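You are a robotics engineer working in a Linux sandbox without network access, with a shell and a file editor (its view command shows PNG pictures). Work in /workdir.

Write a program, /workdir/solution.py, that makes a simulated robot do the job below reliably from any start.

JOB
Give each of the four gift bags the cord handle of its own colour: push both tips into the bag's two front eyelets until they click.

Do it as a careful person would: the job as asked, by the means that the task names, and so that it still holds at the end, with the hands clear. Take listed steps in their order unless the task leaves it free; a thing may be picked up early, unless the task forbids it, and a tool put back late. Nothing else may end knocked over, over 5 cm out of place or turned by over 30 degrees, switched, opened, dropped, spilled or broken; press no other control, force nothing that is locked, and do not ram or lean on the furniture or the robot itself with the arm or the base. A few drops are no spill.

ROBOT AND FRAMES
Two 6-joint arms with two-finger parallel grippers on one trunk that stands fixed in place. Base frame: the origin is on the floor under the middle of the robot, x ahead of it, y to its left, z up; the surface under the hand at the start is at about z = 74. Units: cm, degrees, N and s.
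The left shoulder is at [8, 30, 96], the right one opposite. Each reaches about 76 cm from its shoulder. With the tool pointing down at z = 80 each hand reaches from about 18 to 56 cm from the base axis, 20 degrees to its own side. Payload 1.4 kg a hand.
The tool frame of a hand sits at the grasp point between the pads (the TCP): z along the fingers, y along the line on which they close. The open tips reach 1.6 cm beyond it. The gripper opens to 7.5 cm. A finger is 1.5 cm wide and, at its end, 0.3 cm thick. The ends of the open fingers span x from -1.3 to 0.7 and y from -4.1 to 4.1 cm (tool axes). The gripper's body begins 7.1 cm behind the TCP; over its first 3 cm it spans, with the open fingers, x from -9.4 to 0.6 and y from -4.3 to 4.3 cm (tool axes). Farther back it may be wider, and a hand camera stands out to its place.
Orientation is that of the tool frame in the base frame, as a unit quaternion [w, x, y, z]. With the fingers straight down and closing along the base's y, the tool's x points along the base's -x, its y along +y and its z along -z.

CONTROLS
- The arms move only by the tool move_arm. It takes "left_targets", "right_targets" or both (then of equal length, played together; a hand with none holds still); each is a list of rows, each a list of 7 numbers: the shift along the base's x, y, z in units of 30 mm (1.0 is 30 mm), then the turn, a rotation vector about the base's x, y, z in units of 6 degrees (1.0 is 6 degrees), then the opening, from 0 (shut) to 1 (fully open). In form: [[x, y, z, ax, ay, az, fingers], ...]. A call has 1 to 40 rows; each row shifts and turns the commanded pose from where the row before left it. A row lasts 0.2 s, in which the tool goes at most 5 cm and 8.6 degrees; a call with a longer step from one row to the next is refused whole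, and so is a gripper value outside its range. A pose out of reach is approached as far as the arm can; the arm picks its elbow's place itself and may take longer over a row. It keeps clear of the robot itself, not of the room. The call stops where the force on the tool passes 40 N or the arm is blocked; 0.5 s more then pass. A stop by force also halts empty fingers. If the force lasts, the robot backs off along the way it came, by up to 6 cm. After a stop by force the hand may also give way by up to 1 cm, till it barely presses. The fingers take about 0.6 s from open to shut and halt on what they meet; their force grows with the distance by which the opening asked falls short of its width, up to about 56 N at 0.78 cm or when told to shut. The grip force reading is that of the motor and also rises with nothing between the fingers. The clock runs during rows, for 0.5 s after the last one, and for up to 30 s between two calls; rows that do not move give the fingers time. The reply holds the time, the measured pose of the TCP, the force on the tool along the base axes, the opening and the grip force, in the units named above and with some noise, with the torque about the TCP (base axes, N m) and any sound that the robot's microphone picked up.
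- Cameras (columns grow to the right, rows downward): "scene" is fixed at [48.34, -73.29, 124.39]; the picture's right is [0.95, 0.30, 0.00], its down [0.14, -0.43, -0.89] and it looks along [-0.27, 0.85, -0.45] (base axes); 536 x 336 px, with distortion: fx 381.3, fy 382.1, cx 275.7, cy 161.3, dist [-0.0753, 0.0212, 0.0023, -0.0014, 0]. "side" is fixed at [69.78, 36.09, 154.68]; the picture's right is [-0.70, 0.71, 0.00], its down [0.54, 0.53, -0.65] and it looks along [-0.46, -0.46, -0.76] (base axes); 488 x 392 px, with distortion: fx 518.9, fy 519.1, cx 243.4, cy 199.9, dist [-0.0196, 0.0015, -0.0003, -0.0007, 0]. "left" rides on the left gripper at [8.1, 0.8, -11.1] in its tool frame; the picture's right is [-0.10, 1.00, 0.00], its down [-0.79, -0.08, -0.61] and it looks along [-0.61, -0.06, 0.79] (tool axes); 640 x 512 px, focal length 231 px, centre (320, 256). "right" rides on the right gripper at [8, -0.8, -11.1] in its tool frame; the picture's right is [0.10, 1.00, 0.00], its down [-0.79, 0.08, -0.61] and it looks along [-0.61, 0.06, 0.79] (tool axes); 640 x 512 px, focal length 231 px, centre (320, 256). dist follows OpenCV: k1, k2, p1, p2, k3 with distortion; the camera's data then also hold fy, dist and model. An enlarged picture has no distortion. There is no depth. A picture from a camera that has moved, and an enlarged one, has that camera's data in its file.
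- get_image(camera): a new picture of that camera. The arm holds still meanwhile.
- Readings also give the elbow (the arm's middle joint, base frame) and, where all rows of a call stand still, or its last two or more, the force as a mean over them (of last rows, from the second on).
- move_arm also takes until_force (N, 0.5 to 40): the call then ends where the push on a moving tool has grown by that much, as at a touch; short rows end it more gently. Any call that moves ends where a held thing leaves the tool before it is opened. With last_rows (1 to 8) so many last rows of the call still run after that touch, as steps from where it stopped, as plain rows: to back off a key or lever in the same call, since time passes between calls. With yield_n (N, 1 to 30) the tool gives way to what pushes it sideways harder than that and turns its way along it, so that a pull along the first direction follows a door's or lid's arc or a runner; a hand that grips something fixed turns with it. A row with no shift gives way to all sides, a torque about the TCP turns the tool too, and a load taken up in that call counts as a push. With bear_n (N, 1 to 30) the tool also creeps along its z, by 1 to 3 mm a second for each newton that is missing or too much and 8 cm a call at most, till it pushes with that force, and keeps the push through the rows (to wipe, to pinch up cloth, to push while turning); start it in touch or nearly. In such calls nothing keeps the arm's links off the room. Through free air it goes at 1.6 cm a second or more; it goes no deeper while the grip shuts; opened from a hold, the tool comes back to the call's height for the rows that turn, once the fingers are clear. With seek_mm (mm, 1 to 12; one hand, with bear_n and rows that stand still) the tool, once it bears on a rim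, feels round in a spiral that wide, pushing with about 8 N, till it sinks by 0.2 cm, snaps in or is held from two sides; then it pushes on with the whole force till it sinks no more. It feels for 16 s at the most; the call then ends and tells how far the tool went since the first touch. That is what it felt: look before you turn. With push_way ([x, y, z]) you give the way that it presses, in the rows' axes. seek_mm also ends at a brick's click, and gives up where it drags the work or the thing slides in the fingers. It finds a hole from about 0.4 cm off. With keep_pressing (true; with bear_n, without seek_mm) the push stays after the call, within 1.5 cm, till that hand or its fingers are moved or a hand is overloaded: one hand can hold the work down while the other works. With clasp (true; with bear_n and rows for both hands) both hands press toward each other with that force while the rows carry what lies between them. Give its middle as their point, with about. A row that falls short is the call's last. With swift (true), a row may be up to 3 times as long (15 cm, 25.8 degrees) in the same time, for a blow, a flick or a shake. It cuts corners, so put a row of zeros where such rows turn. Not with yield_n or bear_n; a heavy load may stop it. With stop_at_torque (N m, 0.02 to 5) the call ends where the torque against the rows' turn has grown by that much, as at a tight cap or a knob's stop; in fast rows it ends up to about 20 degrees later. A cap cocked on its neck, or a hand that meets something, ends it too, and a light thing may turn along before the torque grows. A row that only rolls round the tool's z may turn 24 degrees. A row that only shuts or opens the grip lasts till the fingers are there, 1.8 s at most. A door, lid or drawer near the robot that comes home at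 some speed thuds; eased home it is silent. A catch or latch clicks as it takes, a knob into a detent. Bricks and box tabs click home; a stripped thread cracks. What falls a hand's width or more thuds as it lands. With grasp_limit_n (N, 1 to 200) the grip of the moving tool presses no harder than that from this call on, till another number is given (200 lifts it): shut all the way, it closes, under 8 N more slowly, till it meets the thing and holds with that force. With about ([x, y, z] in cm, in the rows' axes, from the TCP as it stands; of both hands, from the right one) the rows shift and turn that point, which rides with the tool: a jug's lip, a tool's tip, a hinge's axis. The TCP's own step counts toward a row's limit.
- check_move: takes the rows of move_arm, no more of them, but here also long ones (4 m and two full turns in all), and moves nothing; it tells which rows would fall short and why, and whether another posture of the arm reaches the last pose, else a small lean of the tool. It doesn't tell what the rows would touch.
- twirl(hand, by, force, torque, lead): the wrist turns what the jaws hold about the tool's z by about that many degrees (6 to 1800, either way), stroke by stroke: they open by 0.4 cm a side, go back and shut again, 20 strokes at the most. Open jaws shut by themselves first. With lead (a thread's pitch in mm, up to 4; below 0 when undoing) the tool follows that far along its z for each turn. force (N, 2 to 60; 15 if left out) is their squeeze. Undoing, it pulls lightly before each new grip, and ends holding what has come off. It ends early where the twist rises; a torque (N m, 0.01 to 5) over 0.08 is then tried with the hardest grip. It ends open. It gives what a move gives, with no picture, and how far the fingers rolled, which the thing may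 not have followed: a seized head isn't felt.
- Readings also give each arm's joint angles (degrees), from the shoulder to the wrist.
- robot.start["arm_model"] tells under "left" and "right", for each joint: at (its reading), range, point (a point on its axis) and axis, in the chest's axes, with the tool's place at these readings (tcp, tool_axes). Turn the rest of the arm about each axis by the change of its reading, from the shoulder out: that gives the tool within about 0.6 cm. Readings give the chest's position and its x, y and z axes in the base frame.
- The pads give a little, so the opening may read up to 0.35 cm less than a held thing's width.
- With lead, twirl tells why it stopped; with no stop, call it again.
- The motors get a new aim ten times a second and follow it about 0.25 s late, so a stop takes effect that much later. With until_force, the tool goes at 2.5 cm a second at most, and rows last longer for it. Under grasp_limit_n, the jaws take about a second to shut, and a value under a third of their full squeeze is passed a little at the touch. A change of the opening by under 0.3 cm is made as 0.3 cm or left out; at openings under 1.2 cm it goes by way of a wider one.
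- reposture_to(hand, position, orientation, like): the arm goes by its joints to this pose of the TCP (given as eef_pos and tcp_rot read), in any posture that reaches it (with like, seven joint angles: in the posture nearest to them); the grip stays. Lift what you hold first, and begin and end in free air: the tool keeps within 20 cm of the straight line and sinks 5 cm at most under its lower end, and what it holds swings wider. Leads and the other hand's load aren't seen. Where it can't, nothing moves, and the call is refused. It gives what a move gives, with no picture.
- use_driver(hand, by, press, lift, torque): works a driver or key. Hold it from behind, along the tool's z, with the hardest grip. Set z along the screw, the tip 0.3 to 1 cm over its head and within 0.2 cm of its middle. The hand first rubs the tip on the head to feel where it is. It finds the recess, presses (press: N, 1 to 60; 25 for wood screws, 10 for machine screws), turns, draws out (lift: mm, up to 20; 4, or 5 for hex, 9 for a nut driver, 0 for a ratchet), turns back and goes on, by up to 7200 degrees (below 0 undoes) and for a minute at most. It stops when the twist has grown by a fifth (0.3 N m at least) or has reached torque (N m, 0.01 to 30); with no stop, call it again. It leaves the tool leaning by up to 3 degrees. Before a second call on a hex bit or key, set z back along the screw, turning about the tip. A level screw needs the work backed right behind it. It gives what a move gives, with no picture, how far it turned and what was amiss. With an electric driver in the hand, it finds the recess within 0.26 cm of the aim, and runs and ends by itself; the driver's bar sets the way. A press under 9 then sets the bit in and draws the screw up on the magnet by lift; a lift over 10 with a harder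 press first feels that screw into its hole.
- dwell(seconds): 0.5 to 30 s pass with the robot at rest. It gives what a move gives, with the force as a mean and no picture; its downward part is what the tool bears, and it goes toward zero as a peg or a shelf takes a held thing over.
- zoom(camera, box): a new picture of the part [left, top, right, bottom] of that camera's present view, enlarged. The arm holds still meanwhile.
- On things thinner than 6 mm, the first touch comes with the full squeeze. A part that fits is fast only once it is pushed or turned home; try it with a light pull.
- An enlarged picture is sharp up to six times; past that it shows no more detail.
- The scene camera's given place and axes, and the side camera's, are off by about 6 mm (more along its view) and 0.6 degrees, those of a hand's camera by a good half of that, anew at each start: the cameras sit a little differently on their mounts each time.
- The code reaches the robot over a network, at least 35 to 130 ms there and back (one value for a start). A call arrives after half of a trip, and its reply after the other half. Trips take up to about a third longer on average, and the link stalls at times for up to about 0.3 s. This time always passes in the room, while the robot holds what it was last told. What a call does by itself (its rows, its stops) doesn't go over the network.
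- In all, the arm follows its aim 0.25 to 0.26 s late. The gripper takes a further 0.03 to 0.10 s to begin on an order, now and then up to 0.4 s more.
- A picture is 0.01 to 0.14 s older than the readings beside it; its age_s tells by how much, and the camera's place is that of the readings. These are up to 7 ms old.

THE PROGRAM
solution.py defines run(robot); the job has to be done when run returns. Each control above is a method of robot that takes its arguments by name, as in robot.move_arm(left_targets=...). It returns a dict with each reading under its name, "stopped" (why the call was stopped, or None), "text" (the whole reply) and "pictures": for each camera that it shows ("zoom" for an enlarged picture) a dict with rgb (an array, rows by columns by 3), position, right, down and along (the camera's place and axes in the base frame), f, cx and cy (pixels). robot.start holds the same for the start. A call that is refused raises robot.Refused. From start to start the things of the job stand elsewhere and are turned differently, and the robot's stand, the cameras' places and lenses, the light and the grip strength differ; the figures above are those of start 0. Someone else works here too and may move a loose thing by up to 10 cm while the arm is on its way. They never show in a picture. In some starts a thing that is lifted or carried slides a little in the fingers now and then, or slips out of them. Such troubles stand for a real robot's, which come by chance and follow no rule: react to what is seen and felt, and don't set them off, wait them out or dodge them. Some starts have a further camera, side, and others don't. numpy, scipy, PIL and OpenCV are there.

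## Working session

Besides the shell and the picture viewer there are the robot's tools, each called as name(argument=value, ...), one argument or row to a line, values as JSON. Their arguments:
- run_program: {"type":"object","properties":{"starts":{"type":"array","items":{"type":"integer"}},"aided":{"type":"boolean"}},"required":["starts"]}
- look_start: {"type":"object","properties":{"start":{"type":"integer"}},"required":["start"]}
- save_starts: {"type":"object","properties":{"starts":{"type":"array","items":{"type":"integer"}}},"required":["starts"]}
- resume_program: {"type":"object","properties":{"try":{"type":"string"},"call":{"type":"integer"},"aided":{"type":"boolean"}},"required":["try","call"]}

Start 0 reads:
clock: 0.0
left_eef_pos: [30.65, 30.05, 100.95]
left_tcp_rot: [0.002, 0.01, 1.0, 0.006]
left_wrist_force: [-0.2, 0.0, 0.2]
left_wrist_torque: [0.01, 0.02, 0.01]
left_gripper_width: 7.51
left_finger_force: 0.1
left_joint angles: [0.4, 4.1, 0.0, 93.6, 82.1, 90.7, -0.7]
left_elbow: [9.9, 30.01, 122.31]
right_eef_pos: [29.14, -26.6, 101.35]
right_tcp_rot: [0.0, -0.005, 1.0, 0.005]
right_wrist_force: [0.6, 0.3, 0.2]
right_wrist_torque: [-0.02, -0.03, 0.01]
right_gripper_width: 7.51
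right_finger_force: 0.1
right_joint angles: [6.7, 1.4, 0.0, 95.5, 82.9, 89.4, 6.2]
right_elbow: [8.58, -29.7, 122.4]
chest position: [0.01, 0.01, 96.01]
chest axes: [[1.0, 0.0, 0.0], [0.0, 1.0, 0.0], [0.0, 0.0, 1.0]]
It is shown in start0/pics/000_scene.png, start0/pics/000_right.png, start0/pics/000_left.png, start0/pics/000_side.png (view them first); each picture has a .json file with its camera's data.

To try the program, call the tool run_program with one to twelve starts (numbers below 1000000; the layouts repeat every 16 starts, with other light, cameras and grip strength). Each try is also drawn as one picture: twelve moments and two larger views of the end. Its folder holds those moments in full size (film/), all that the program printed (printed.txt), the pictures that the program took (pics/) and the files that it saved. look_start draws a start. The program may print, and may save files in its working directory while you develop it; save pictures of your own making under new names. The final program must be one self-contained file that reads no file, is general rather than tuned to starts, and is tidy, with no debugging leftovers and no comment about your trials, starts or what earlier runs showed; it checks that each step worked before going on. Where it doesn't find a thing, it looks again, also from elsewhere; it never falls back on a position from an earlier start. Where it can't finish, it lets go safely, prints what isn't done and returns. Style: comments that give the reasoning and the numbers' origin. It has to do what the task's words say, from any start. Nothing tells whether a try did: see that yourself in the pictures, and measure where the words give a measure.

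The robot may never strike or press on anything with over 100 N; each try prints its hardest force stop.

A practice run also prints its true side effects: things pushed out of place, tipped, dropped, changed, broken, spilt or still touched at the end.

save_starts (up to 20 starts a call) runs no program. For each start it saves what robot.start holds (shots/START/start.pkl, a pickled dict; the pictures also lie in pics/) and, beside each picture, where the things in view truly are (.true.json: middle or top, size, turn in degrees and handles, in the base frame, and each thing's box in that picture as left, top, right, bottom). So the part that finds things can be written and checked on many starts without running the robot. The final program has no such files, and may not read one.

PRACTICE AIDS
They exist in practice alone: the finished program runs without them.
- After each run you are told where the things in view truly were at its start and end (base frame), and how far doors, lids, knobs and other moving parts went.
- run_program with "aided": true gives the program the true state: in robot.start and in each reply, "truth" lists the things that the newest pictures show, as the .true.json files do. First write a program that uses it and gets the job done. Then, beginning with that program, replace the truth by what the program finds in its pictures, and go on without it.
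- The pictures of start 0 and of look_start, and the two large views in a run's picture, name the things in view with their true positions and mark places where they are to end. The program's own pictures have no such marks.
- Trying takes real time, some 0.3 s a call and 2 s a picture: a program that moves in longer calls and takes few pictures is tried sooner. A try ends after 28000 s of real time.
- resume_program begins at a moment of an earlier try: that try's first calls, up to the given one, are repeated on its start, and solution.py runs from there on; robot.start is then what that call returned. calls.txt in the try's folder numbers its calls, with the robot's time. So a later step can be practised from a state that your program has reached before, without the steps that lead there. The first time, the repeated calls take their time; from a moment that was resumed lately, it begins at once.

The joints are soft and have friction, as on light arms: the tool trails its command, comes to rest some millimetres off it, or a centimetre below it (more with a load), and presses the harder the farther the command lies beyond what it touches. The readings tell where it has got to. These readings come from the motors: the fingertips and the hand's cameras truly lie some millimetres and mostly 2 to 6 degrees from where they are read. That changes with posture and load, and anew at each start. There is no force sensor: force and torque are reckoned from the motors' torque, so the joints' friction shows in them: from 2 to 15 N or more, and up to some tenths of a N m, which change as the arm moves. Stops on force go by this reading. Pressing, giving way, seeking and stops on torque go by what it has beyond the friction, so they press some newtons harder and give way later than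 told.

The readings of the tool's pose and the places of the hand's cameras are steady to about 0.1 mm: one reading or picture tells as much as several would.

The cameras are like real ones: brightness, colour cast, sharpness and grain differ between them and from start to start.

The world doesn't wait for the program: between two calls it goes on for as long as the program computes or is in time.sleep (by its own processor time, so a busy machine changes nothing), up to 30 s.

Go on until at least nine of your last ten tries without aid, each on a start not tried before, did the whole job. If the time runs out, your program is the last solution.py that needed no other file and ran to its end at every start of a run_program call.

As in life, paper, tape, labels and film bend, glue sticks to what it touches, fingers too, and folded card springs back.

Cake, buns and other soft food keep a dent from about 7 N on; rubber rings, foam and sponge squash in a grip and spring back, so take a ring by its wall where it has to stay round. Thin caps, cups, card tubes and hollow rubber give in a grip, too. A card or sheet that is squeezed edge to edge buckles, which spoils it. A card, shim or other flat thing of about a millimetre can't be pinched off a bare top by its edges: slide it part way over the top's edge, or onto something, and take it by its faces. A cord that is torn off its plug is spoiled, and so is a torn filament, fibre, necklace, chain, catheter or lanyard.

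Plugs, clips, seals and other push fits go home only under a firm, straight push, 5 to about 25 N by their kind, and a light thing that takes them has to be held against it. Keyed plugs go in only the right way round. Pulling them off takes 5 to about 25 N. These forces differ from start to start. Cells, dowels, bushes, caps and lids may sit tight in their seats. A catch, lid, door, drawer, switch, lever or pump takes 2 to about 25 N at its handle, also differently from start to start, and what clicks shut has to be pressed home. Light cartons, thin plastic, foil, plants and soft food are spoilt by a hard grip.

```bash
cd /workdir; ls -laR . | head -50; cat start0/pics/*.json; nproc; free -g
```

```text
.:
total 16
drwxr-xr-x  4 agent agent 4096 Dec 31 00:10 .
drwxr-xr-x 22 root  root  4096 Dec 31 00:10 ..
drwxr-xr-x  2 agent agent 4096 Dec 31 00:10 pics
drwxr-xr-x  3 agent agent 4096 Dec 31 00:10 start0

./pics:
total 8
drwxr-xr-x 2 agent agent 4096 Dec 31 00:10 .
drwxr-xr-x 4 agent agent 4096 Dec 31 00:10 ..

./start0:
total 12
drwxr-xr-x 3 agent agent 4096 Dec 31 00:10 .
drwxr-xr-x 4 agent agent 4096 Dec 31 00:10 ..
drwxr-xr-x 2 agent agent 4096 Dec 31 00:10 pics

./start0/pics:
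total 1548
drwxr-xr-x 2 agent agent   4096 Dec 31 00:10 .
drwxr-xr-x 3 agent agent   4096 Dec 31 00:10 ..
-rw-r--r-- 1 agent agent    196 Jan  1  1970 000_left.json
-rw-r--r-- 1 agent agent 492143 Jan  1  1970 000_left.png
-rw-r--r-- 1 agent agent    195 Jan  1  1970 000_right.json
-rw-r--r-- 1 agent agent 447266 Jan  1  1970 000_right.png
-rw-r--r-- 1 agent agent    274 Jan  1  1970 000_scene.json
-rw-r--r-- 1 agent agent 309089 Jan  1  1970 000_scene.png
-rw-r--r-- 1 agent agent    276 Jan  1  1970 000_side.json
-rw-r--r-- 1 agent agent 301077 Jan  1  1970 000_side.png
{"position": [22.47, 30.93, 111.99], "right": [0.1185, 0.9929, 0.0125], "down": [0.7825, -0.1012, 0.6143], "along": [0.6112, -0.063, -0.7889], "f": 230.9, "cx": 320.0, "cy": 256.0, "age_s": 0.025}{"position": [21.1, -27.54, 112.46], "right": [-0.1052, 0.9944, 0.0111], "down": [0.786, 0.0763, 0.6135], "along": [0.6093, 0.0732, -0.7896], "f": 230.9, "cx": 320.0, "cy": 256.0, "age_s": 0.021}{"position": [48.34, -73.29, 124.39], "right": [0.9531, 0.3026, 0.0], "down": [0.136, -0.4283, -0.8933], "along": [-0.2703, 0.8515, -0.4494], "f": 381.3, "cx": 275.7, "cy": 161.3, "fy": 382.1, "dist": [-0.0753, 0.0212, 0.0023, -0.0014, 0], "model": "radial", "age_s": 0.119}{"position": [69.78, 36.09, 154.68], "right": [-0.7031, 0.7111, 0.0], "down": [0.5389, 0.5329, -0.6524], "along": [-0.4639, -0.4587, -0.7579], "f": 518.9, "cx": 243.4, "cy": 199.9, "fy": 519.1, "dist": [-0.0196, 0.0015, -0.0003, -0.0007, 0], "model": "radial", "age_s": 0.066}2
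               total        used        free      shared  buff/cache   available
Mem:               3           0           3           0           0           3
Swap:              0           0           0
```

View /workdir/start0/pics/000_scene.png

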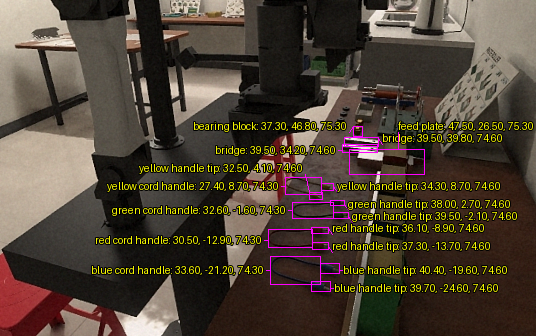

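View /workdir/start0/pics/000_right.png

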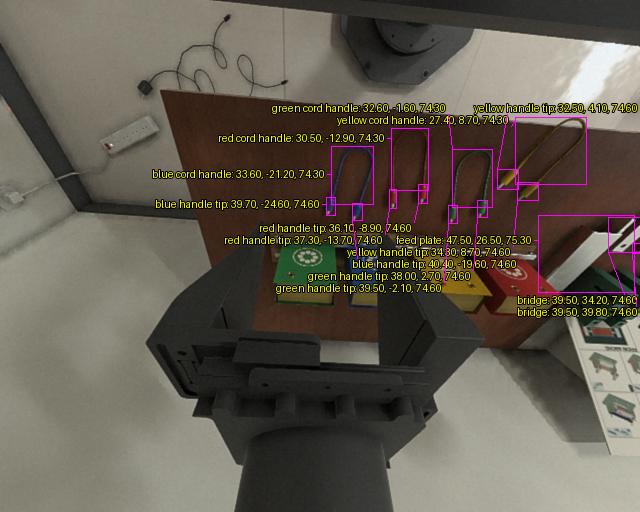

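View /workdir/start0/pics/000_left.png

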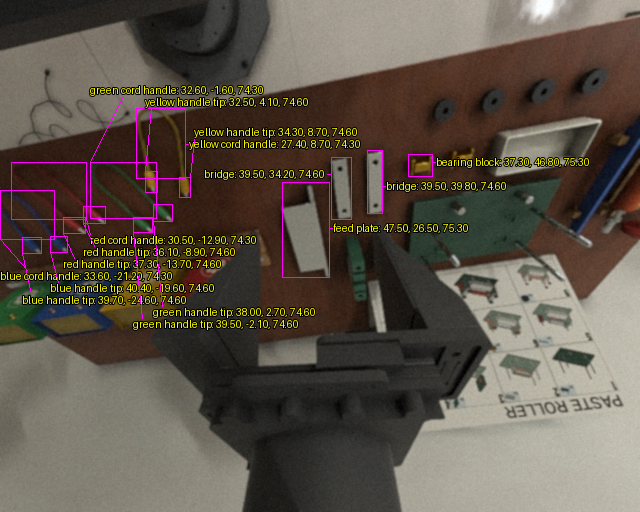

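View /workdir/start0/pics/000_side.png

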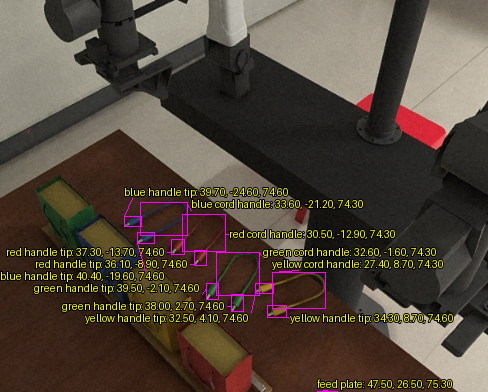

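save_starts(
  starts=[0,1,2,3,4,5,6,7,8,9,10,11,12,13,14,15],
)

```text
shots/0: start.pkl, pics/000_scene.true.json, pics/000_right.true.json, pics/000_left.true.json, pics/000_side.true.json
shots/1: start.pkl, pics/000_scene.true.json, pics/000_right.true.json, pics/000_left.true.json, pics/000_side.true.json
shots/2: start.pkl, pics/000_scene.true.json, pics/000_right.true.json, pics/000_left.true.json, pics/000_side.true.json
shots/3: start.pkl, pics/000_scene.true.json, pics/000_right.true.json, pics/000_left.true.json, pics/000_side.true.json
shots/4: start.pkl, pics/000_scene.true.json, pics/000_right.true.json, pics/000_left.true.json, pics/000_side.true.json
shots/5: start.pkl, pics/000_scene.true.json, pics/000_right.true.json, pics/000_left.true.json, pics/000_side.true.json
shots/6: start.pkl, pics/000_scene.true.json, pics/000_right.true.json, pics/000_left.true.json, pics/000_side.true.json
shots/7: start.pkl, pics/000_scene.true.json, pics/000_right.true.json, pics/000_left.true.json, pics/000_side.true.json
shots/8: start.pkl, pics/000_scene.true.json, pics/000_right.true.json, pics/000_left.true.json, pics/000_side.true.json
shots/9: start.pkl, pics/000_scene.true.json, pics/000_right.true.json, pics/000_left.true.json, pics/000_side.true.json
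shots/10: start.pkl, pics/000_scene.true.json, pics/000_right.true.json, pics/000_left.true.json, pics/000_side.true.json
shots/11: start.pkl, pics/000_scene.true.json, pics/000_right.true.json, pics/000_left.true.json, pics/000_side.true.json
shots/12: start.pkl, pics/000_scene.true.json, pics/000_right.true.json, pics/000_left.true.json, pics/000_side.true.json
shots/13: start.pkl, pics/000_scene.true.json, pics/000_right.true.json, pics/000_left.true.json, pics/000_side.true.json
shots/14: start.pkl, pics/000_scene.true.json, pics/000_right.true.json, pics/000_left.true.json, pics/000_side.true.json
shots/15: start.pkl, pics/000_scene.true.json, pics/000_right.true.json, pics/000_left.true.json, pics/000_side.true.json
```

```bash
cd /workdir; ls shots/0 shots/0/pics; python3 -c "
import json,pickle
for c in ['scene','right','left','side']:
    d=json.load(open(f'shots/0/pics/000_{c}.true.json'))
    print(c, type(d))
    for t in (d if isinstance(d,list) else d.items()): print('  ',t)
s=pickle.load(open('shots/0/start.pkl','rb'))
for k,v in s.items():
    if k!='pictures': print(k,':',v)
for k,v in s['pictures'].items(): print(k,{a:(b if a!='rgb' else b.shape) for a,b in v.items()})
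"
```

```text
shots/0:
pics
start.pkl

shots/0/pics:
000_left.json
000_left.png
000_left.true.json
000_right.json
000_right.png
000_right.true.json
000_scene.json
000_scene.png
000_scene.true.json
000_side.json
000_side.png
000_side.true.json
scene <class 'dict'>
   ('time_s', 0.0)
   ('things', [{'name': 'red cord handle', 'centre': [30.5, -12.9, 74.3], 'corners': [[34.7, -9.2, 74.6], [26.8, -12.0, 74.2], [27.6, -15.4, 74.2], [35.9, -14.1, 74.6]], 'top_z': 74.6, 'box': [268, 229, 312, 247]}, {'name': 'red handle tip', 'centre': [36.1, -8.9, 74.6], 'size': [1.2, 1.2, 3.4], 'yaw': -76.0, 'tilt': 90, 'foot_top_z': [74.0, 75.2], 'box': [311, 227, 328, 233]}, {'name': 'red handle tip', 'centre': [37.3, -13.7, 74.6], 'size': [1.2, 1.2, 3.4], 'yaw': -76.0, 'tilt': 90, 'foot_top_z': [74.0, 75.2], 'box': [312, 242, 328, 249]}, {'name': 'yellow cord handle', 'centre': [27.4, 8.7, 74.3], 'corners': [[24.9, 11.6, 74.2], [23.6, 8.4, 74.1], [31.1, 4.6, 74.6], [32.9, 9.3, 74.6]], 'top_z': 74.6, 'box': [285, 177, 321, 194]}, {'name': 'yellow handle tip', 'centre': [34.3, 8.7, 74.6], 'size': [1.2, 1.2, 3.4], 'yaw': -111.0, 'tilt': 90, 'foot_top_z': [74.0, 75.2], 'box': [321, 183, 333, 190]}, {'name': 'yellow handle tip', 'centre': [32.5, 4.1, 74.6], 'size': [1.2, 1.2, 3.4], 'yaw': -111.0, 'tilt': 90, 'foot_top_z': [74.0, 75.2], 'box': [309, 192, 322, 199]}, {'name': 'blue cord handle', 'centre': [33.6, -21.2, 74.3], 'corners': [[30.6, -19.0, 74.2], [30.1, -22.4, 74.2], [38.2, -24.3, 74.6], [38.9, -19.4, 74.6]], 'top_z': 74.6, 'box': [270, 256, 320, 284]}, {'name': 'blue handle tip', 'centre': [40.4, -19.6, 74.6], 'size': [1.2, 1.2, 3.4], 'yaw': -98.0, 'tilt': 90, 'foot_top_z': [74.0, 75.2], 'box': [320, 263, 339, 273]}, {'name': 'blue handle tip', 'centre': [39.7, -24.6, 74.6], 'size':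 [1.2, 1.2, 3.4], 'yaw': -98.0, 'tilt': 90, 'foot_top_z': [74.0, 75.2], 'box': [311, 281, 330, 291]}, {'name': 'green cord handle', 'centre': [32.6, -1.6, 74.3], 'corners': [[36.6, 2.2, 74.6], [28.9, -1.0, 74.2], [29.9, -4.3, 74.2], [38.1, -2.5, 74.6]], 'top_z': 74.6, 'box': [292, 202, 333, 218]}, {'name': 'green handle tip', 'centre': [38.0, 2.7, 74.6], 'size': [1.2, 1.2, 3.4], 'yaw': -73.0, 'tilt': 90, 'foot_top_z': [74.0, 75.2], 'box': [330, 200, 344, 205]}, {'name': 'green handle tip', 'centre': [39.5, -2.1, 74.6], 'size': [1.2, 1.2, 3.4], 'yaw': -73.0, 'tilt': 90, 'foot_top_z': [74.0, 75.2], 'box': [333, 212, 348, 218]}, {'name': 'bridge', 'centre': [39.5, 34.2, 74.6], 'size': [2.2, 10.4, 1.2], 'yaw': -90.0, 'tilt': 0, 'foot_top_z': [74.0, 75.2], 'box': [342, 144, 377, 152]}, {'name': 'bridge', 'centre': [39.5, 39.8, 74.6], 'size': [2.2, 10.4, 1.2], 'yaw': -90.0, 'tilt': 0, 'foot_top_z': [74.0, 75.2], 'box': [344, 137, 378, 146]}, {'name': 'feed plate', 'centre': [47.5, 26.5, 75.3], 'size': [20.8, 5.6, 2.7], 'yaw': 0.0, 'tilt': 0, 'foot_top_z': [74.0, 76.7], 'box': [349, 149, 424, 174]}, {'name': 'bearing block', 'centre': [37.3, 46.8, 75.3], 'size': [3.0, 2.4, 2.5], 'yaw': -90.0, 'tilt': 0, 'foot_top_z': [74.0, 76.5], 'box': [353, 126, 362, 136]}])
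right <class 'dict'>
   ('time_s', 0.0)
   ('things', [{'name': 'red cord handle', 'centre': [30.5, -12.9, 74.3], 'corners': [[34.7, -9.2, 74.6], [26.8, -12.0, 74.2], [27.6, -15.4, 74.2], [35.9, -14.1, 74.6]], 'top_z': 74.6, 'box': [391, 128, 428, 190]}, {'name': 'red handle tip', 'centre': [36.1, -8.9, 74.6], 'size': [1.2, 1.2, 3.4], 'yaw': -76.0, 'tilt': 90, 'foot_top_z': [74.0, 75.2], 'box': [418, 184, 427, 203]}, {'name': 'red handle tip', 'centre': [37.3, -13.7, 74.6], 'size': [1.2, 1.2, 3.4], 'yaw': -76.0, 'tilt': 90, 'foot_top_z': [74.0, 75.2], 'box': [389, 189, 396, 208]}, {'name': 'yellow cord handle', 'centre': [27.4, 8.7, 74.3], 'corners': [[24.9, 11.6, 74.2], [23.6, 8.4, 74.1], [31.1, 4.6, 74.6], [32.9, 9.3, 74.6]], 'top_z': 74.6, 'box': [515, 117, 586, 184]}, {'name': 'yellow handle tip', 'centre': [34.3, 8.7, 74.6], 'size': [1.2, 1.2, 3.4], 'yaw': -111.0, 'tilt': 90, 'foot_top_z': [74.0, 75.2], 'box': [517, 182, 538, 200]}, {'name': 'yellow handle tip', 'centre': [32.5, 4.1, 74.6], 'size': [1.2, 1.2, 3.4], 'yaw': -111.0, 'tilt': 90, 'foot_top_z': [74.0, 75.2], 'box': [497, 169, 518, 189]}, {'name': 'blue cord handle', 'centre': [33.6, -21.2, 74.3], 'corners': [[30.6, -19.0, 74.2], [30.1, -22.4, 74.2], [38.2, -24.3, 74.6], [38.9, -19.4, 74.6]], 'top_z': 74.6, 'box': [331, 146, 373, 204]}, {'name': 'blue handle tip', 'centre': [40.4, -19.6, 74.6], 'size': [1.2, 1.2, 3.4], 'yaw': -98.0, 'tilt': 90, 'foot_top_z': [74.0, 75.2], 'box': [352, 203, 362, 220]}, {'name': 'blue handle tip', 'centre': [39.7, -24.6, 74.6], 'size': [1.2, 1.2, 3.4], 'yaw': -98.0, 'tilt': 90, 'foot_top_z': [74.0, 75.2], 'box': [326, 197, 335, 215]}, {'name': 'green cord handle', 'centre': [32.6, -1.6, 74.3], 'corners': [[36.6, 2.2, 74.6], [28.9, -1.0, 74.2], [29.9, -4.3, 74.2], [38.1, -2.5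, 74.6]], 'top_z': 74.6, 'box': [452, 149, 492, 207]}, {'name': 'green handle tip', 'centre': [38.0, 2.7, 74.6], 'size': [1.2, 1.2, 3.4], 'yaw': -73.0, 'tilt': 90, 'foot_top_z': [74.0, 75.2], 'box': [477, 200, 487, 217]}, {'name': 'green handle tip', 'centre': [39.5, -2.1, 74.6], 'size': [1.2, 1.2, 3.4], 'yaw': -73.0, 'tilt': 90, 'foot_top_z': [74.0, 75.2], 'box': [448, 205, 457, 223]}, {'name': 'bridge', 'centre': [39.5, 34.2, 74.6], 'size': [2.2, 10.4, 1.2], 'yaw': -90.0, 'tilt': 0, 'foot_top_z': [74.0, 75.2], 'box': [608, 217, 640, 252]}, {'name': 'bridge', 'centre': [39.5, 39.8, 74.6], 'size': [2.2, 10.4, 1.2], 'yaw': -90.0, 'tilt': 0, 'foot_top_z': [74.0, 75.2], 'box': [632, 243, 640, 253]}, {'name': 'feed plate', 'centre': [47.5, 26.5, 75.3], 'size': [20.8, 5.6, 2.7], 'yaw': 0.0, 'tilt': 0, 'foot_top_z': [74.0, 76.7], 'box': [538, 215, 634, 292]}, {'name': 'bearing block', 'centre': [37.3, 46.8, 75.3], 'size': [3.0, 2.4, 2.5], 'yaw': -90.0, 'tilt': 0, 'foot_top_z': [74.0, 76.5]}])
left <class 'dict'>
   ('time_s', 0.0)
   ('things', [{'name': 'red cord handle', 'centre': [30.5, -12.9, 74.3], 'corners': [[34.7, -9.2, 74.6], [26.8, -12.0, 74.2], [27.6, -15.4, 74.2], [35.9, -14.1, 74.6]], 'top_z': 74.6, 'box': [11, 162, 86, 219]}, {'name': 'red handle tip', 'centre': [36.1, -8.9, 74.6], 'size': [1.2, 1.2, 3.4], 'yaw': -76.0, 'tilt': 90, 'foot_top_z': [74.0, 75.2], 'box': [83, 206, 105, 223]}, {'name': 'red handle tip', 'centre': [37.3, -13.7, 74.6], 'size': [1.2, 1.2, 3.4], 'yaw': -76.0, 'tilt': 90, 'foot_top_z': [74.0, 75.2], 'box': [63, 217, 85, 233]}, {'name': 'yellow cord handle', 'centre': [27.4, 8.7, 74.3], 'corners': [[24.9, 11.6, 74.2], [23.6, 8.4, 74.1], [31.1, 4.6, 74.6], [32.9, 9.3, 74.6]], 'top_z': 74.6, 'box': [136, 108, 185, 178]}, {'name': 'yellow handle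 tip', 'centre': [34.3, 8.7, 74.6], 'size': [1.2, 1.2, 3.4], 'yaw': -111.0, 'tilt': 90, 'foot_top_z': [74.0, 75.2], 'box': [179, 177, 190, 197]}, {'name': 'yellow handle tip', 'centre': [32.5, 4.1, 74.6], 'size': [1.2, 1.2, 3.4], 'yaw': -111.0, 'tilt': 90, 'foot_top_z': [74.0, 75.2], 'box': [145, 171, 157, 192]}, {'name': 'blue cord handle', 'centre': [33.6, -21.2, 74.3], 'corners': [[30.6, -19.0, 74.2], [30.1, -22.4, 74.2], [38.2, -24.3, 74.6], [38.9, -19.4, 74.6]], 'top_z': 74.6, 'box': [0, 190, 54, 239]}, {'name': 'blue handle tip', 'centre': [40.4, -19.6, 74.6], 'size': [1.2, 1.2, 3.4], 'yaw': -98.0, 'tilt': 90, 'foot_top_z': [74.0, 75.2], 'box': [50, 236, 67, 252]}, {'name': 'blue handle tip', 'centre': [39.7, -24.6, 74.6], 'size': [1.2, 1.2, 3.4], 'yaw': -98.0, 'tilt': 90, 'foot_top_z': [74.0, 75.2], 'box': [22, 237, 41, 253]}, {'name': 'green cord handle', 'centre': [32.6, -1.6, 74.3], 'corners': [[36.6, 2.2, 74.6], [28.9, -1.0, 74.2], [29.9, -4.3, 74.2], [38.1, -2.5, 74.6]], 'top_z': 74.6, 'box': [90, 162, 156, 218]}, {'name': 'green handle tip', 'centre': [38.0, 2.7, 74.6], 'size': [1.2, 1.2, 3.4], 'yaw': -73.0, 'tilt': 90, 'foot_top_z': [74.0, 75.2], 'box': [153, 204, 172, 221]}, {'name': 'green handle tip', 'centre': [39.5, -2.1, 74.6], 'size': [1.2, 1.2, 3.4], 'yaw': -73.0, 'tilt': 90, 'foot_top_z': [74.0, 75.2], 'box': [133, 217, 152, 232]}, {'name': 'bridge', 'centre': [39.5, 34.2, 74.6], 'size': [2.2, 10.4, 1.2], 'yaw': -90.0, 'tilt': 0, 'foot_top_z': [74.0, 75.2], 'box': [331, 157, 351, 219]}, {'name': 'bridge', 'centre': [39.5, 39.8, 74.6], 'size': [2.2, 10.4, 1.2], 'yaw': -90.0, 'tilt': 0, 'foot_top_z': [74.0, 75.2], 'box': [367, 150, 382, 213]}, {'name': 'feed plate', 'centre': [47.5, 26.5, 75.3], 'size': [20.8, 5.6, 2.7], 'yaw': 0.0, 'tilt': 0, 'foot_top_z':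 [74.0, 76.7], 'box': [282, 182, 329, 277]}, {'name': 'bearing block', 'centre': [37.3, 46.8, 75.3], 'size': [3.0, 2.4, 2.5], 'yaw': -90.0, 'tilt': 0, 'foot_top_z': [74.0, 76.5], 'box': [408, 154, 432, 176]}])
side <class 'dict'>
   ('time_s', 0.0)
   ('things', [{'name': 'red cord handle', 'centre': [30.5, -12.9, 74.3], 'corners': [[34.7, -9.2, 74.6], [26.8, -12.0, 74.2], [27.6, -15.4, 74.2], [35.9, -14.1, 74.6]], 'top_z': 74.6, 'box': [182, 214, 225, 251]}, {'name': 'red handle tip', 'centre': [36.1, -8.9, 74.6], 'size': [1.2, 1.2, 3.4], 'yaw': -76.0, 'tilt': 90, 'foot_top_z': [74.0, 75.2], 'box': [194, 250, 206, 265]}, {'name': 'red handle tip', 'centre': [37.3, -13.7, 74.6], 'size': [1.2, 1.2, 3.4], 'yaw': -76.0, 'tilt': 90, 'foot_top_z': [74.0, 75.2], 'box': [171, 239, 184, 254]}, {'name': 'yellow cord handle', 'centre': [27.4, 8.7, 74.3], 'corners': [[24.9, 11.6, 74.2], [23.6, 8.4, 74.1], [31.1, 4.6, 74.6], [32.9, 9.3, 74.6]], 'top_z': 74.6, 'box': [272, 272, 325, 308]}, {'name': 'yellow handle tip', 'centre': [34.3, 8.7, 74.6], 'size': [1.2, 1.2, 3.4], 'yaw': -111.0, 'tilt': 90, 'foot_top_z': [74.0, 75.2], 'box': [267, 305, 286, 317]}, {'name': 'yellow handle tip', 'centre': [32.5, 4.1, 74.6], 'size': [1.2, 1.2, 3.4], 'yaw': -111.0, 'tilt': 90, 'foot_top_z': [74.0, 75.2], 'box': [255, 283, 273, 293]}, {'name': 'blue cord handle', 'centre': [33.6, -21.2, 74.3], 'corners': [[30.6, -19.0, 74.2], [30.1, -22.4, 74.2], [38.2, -24.3, 74.6], [38.9, -19.4, 74.6]], 'top_z': 74.6, 'box': [140, 202, 187, 235]}, {'name': 'blue handle tip', 'centre': [40.4, -19.6, 74.6], 'size': [1.2, 1.2, 3.4], 'yaw': -98.0, 'tilt': 90, 'foot_top_z': [74.0, 75.2], 'box': [137, 232, 154, 243]}, {'name': 'blue handle tip', 'centre': [39.7, -24.6, 74.6], 'size': [1.2, 1.2, 3.4], 'yaw': -98.0, 'tilt':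 90, 'foot_top_z': [74.0, 75.2], 'box': [124, 216, 141, 226]}, {'name': 'green cord handle', 'centre': [32.6, -1.6, 74.3], 'corners': [[36.6, 2.2, 74.6], [28.9, -1.0, 74.2], [29.9, -4.3, 74.2], [38.1, -2.5, 74.6]], 'top_z': 74.6, 'box': [216, 252, 259, 295]}, {'name': 'green handle tip', 'centre': [38.0, 2.7, 74.6], 'size': [1.2, 1.2, 3.4], 'yaw': -73.0, 'tilt': 90, 'foot_top_z': [74.0, 75.2], 'box': [231, 294, 243, 311]}, {'name': 'green handle tip', 'centre': [39.5, -2.1, 74.6], 'size': [1.2, 1.2, 3.4], 'yaw': -73.0, 'tilt': 90, 'foot_top_z': [74.0, 75.2], 'box': [206, 283, 218, 299]}, {'name': 'bridge', 'centre': [39.5, 34.2, 74.6], 'size': [2.2, 10.4, 1.2], 'yaw': -90.0, 'tilt': 0, 'foot_top_z': [74.0, 75.2]}, {'name': 'bridge', 'centre': [39.5, 39.8, 74.6], 'size': [2.2, 10.4, 1.2], 'yaw': -90.0, 'tilt': 0, 'foot_top_z': [74.0, 75.2]}, {'name': 'feed plate', 'centre': [47.5, 26.5, 75.3], 'size': [20.8, 5.6, 2.7], 'yaw': 0.0, 'tilt': 0, 'foot_top_z': [74.0, 76.7], 'box': [317, 391, 337, 401]}, {'name': 'bearing block', 'centre': [37.3, 46.8, 75.3], 'size': [3.0, 2.4, 2.5], 'yaw': -90.0, 'tilt': 0, 'foot_top_z': [74.0, 76.5]}])
stopped : None
text : clock: 0.0
left_eef_pos: [30.65, 30.05, 100.95]
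left_tcp_rot: [0.002, 0.01, 1.0, 0.006]
left_wrist_force: [-0.2, 0.0, 0.2]
left_wrist_torque: [0.01, 0.02, 0.01]
left_gripper_width: 7.51
left_finger_force: 0.1
left_joint angles: [0.4, 4.1, 0.0, 93.6, 82.1, 90.7, -0.7]
left_elbow: [9.9, 30.01, 122.31]
right_eef_pos: [29.14, -26.6, 101.35]
right_tcp_rot: [0.0, -0.005, 1.0, 0.005]
right_wrist_force: [0.6, 0.3, 0.2]
right_wrist_torque: [-0.02, -0.03, 0.01]
right_gripper_width: 7.51
right_finger_force: 0.1
right_joint angles: [6.7, 1.4, 0.0, 95.5, 82.9, 89.4, 6.2]
right_elbow: [8.58, -29.7, 122.4]
chest position: [0.01, 0.01, 96.01]
chest axes: [[1.0, 0.0, 0.0], [0.0, 1.0, 0.0], [0.0, 0.0, 1.0]]
clock : 0.0
left_eef_pos : [30.65, 30.05, 100.95]
left_tcp_rot : [0.002, 0.01, 1.0, 0.006]
left_wrist_force : [-0.2, 0.0, 0.2]
left_wrist_torque : [0.01, 0.02, 0.01]
left_gripper_width : 7.51
left_finger_force : 0.1
left_joint angles : [0.4, 4.1, 0.0, 93.6, 82.1, 90.7, -0.7]
left_elbow : [9.9, 30.01, 122.31]
right_eef_pos : [29.14, -26.6, 101.35]
right_tcp_rot : [0.0, -0.005, 1.0, 0.005]
right_wrist_force : [0.6, 0.3, 0.2]
right_wrist_torque : [-0.02, -0.03, 0.01]
right_gripper_width : 7.51
right_finger_force : 0.1
right_joint angles : [6.7, 1.4, 0.0, 95.5, 82.9, 89.4, 6.2]
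right_elbow : [8.58, -29.7, 122.4]
chest position : [0.01, 0.01, 96.01]
chest axes : [[1.0, 0.0, 0.0], [0.0, 1.0, 0.0], [0.0, 0.0, 1.0]]
arm_model : {'left': {'at': [0.43, 4.08, 0.0, 93.61, 82.06, 90.69, -0.68], 'range': [[-148.0, 173.0], [-88.0, 118.0], [0.0, 0.0], [2.0, 175.0], [-88.0, 88.0], [2.0, 178.0], [-118.0, 118.0]], 'point': [[6.0, 30.0, -4.09], [8.0, 29.98, 0.0], [8.0, 29.98, 0.0], [9.88, 29.97, 26.33], [34.96, 29.78, 29.0], [38.94, 29.75, 21.62], [35.01, 29.82, 18.07]], 'axis': [[0.0, 0.0, -1.0], [0.0076, 1.0, 0.0], [0.0, 0.0, 0.0], [0.0076, 1.0, 0.0], [0.0076, 1.0, 0.0], [1.0, -0.0076, 0.0044], [-0.0045, -0.012, 0.9999]], 'slides': [False, False, False, False, False, False, False], 'tcp': [30.67, 30.06, 4.95], 'tool_axes': [[-0.9998, 0.0194, -0.0043], [0.0193, 0.9997, 0.0121], [0.0045, 0.012, -0.9999]]}, 'right': {'at': [6.73, 1.45, 0.0, 95.51, 82.94, 89.37, 6.18], 'range': [[-148.0, 173.0], [-88.0, 118.0], [0.0, 0.0], [2.0, 175.0], [-88.0, 88.0], [2.0, 178.0], [-118.0, 118.0]], 'point': [[6.0, -30.0, -4.09], [7.99, -29.76, 0.0], [7.99, -29.76, 0.0], [8.65, -29.69, 26.39], [33.52, -26.75, 29.38], [37.46, -26.29, 21.99], [33.54, -26.71, 18.45]], 'axis': [[0.0, 0.0, 1.0], [-0.1172, 0.9931, 0.0], [0.0, 0.0, 0.0], [-0.1172, 0.9931, 0.0], [-0.1172, 0.9931, 0.0], [-0.9931, -0.1172, -0.0018], [0.0005, 0.0111, -0.9999]], 'slides': [False, False, False, False, False, False, False], 'tcp': [29.14, -26.61, 5.35], 'tool_axes': [[-1.0, -0.0097, -0.0006], [-0.0097, 0.9999, 0.0111], [0.0005, 0.0111, -0.9999]]}}
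scene {'position': array([ 48.34, -73.29, 124.39]), 'right': array([0.9531, 0.3026, 0.    ]), 'down': array([ 0.136 , -0.4283, -0.8933]), 'along': array([-0.2703,  0.8515, -0.4494]), 'f': 381.3, 'cx': 275.7, 'cy': 161.3, 'fy': 382.1, 'dist': array([-0.0753,  0.0212,  0.0023, -0.0014,  0.    ]), 'model': 'radial', 'age_s': 0.119, 'rgb': (336, 536, 3)}
right {'position': array([ 21.1 , -27.54, 112.46]), 'right': array([-0.1052,  0.9944,  0.0111]), 'down': array([0.786 , 0.0763, 0.6135]), 'along': array([ 0.6093,  0.0732, -0.7896]), 'f': 230.9, 'cx': 320.0, 'cy': 256.0, 'age_s': 0.021, 'rgb': (512, 640, 3)}
left {'position': array([ 22.47,  30.93, 111.99]), 'right': array([0.1185, 0.9929, 0.0125]), 'down': array([ 0.7825, -0.1012,  0.6143]), 'along': array([ 0.6112, -0.063 , -0.7889]), 'f': 230.9, 'cx': 320.0, 'cy': 256.0, 'age_s': 0.025, 'rgb': (512, 640, 3)}
side {'position': array([ 69.78,  36.09, 154.68]), 'right': array([-0.7031,  0.7111,  0.    ]), 'down': array([ 0.5389,  0.5329, -0.6524]), 'along': array([-0.4639, -0.4587, -0.7579]), 'f': 518.9, 'cx': 243.4, 'cy': 199.9, 'fy': 519.1, 'dist': array([-0.0196,  0.0015, -0.0003, -0.0007,  0.    ]), 'model': 'radial', 'age_s': 0.066, 'rgb': (392, 488, 3)}
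```

```bash
cd /workdir; mkdir -p tmp; cat > tmp/mont.py <<'E'
import sys,cv2,numpy as np
def mont(files,cols,out,scale=1.0,crop=None):
    ims=[]
    for f in files:
        im=cv2.imread(f)
        if crop: im=im[crop[1]:crop[3],crop[0]:crop[2]]
        im=cv2.resize(im,None,fx=scale,fy=scale,interpolation=cv2.INTER_CUBIC if scale>1 else cv2.INTER_AREA)
        ims.append(im)
    h=max(i.shape[0] for i in ims);w=max(i.shape[1] for i in ims)
    rows=(len(ims)+cols-1)//cols
    M=np.zeros((rows*h,cols*w,3),np.uint8)
    for k,i in enumerate(ims):
        M[k//cols*h:k//cols*h+i.shape[0],k%cols*w:k%cols*w+i.shape[1]]=i
    cv2.imwrite(out,M)
if __name__=='__main__':
    mont(sys.argv[4:],int(sys.argv[2]),sys.argv[1],float(sys.argv[3]))
E
python3 -c "
import sys; sys.path.insert(0,'tmp')
from mont import mont
mont([f'shots/{i}/pics/000_right.png' for i in range(16)],4,'tmp/a.png',1.0,(200,80,640,360))
mont([f'shots/0/pics/000_{c}.png' for c in ['scene','side']],2,'tmp/b.png',1.8)
"
```

```text
(no output)
```

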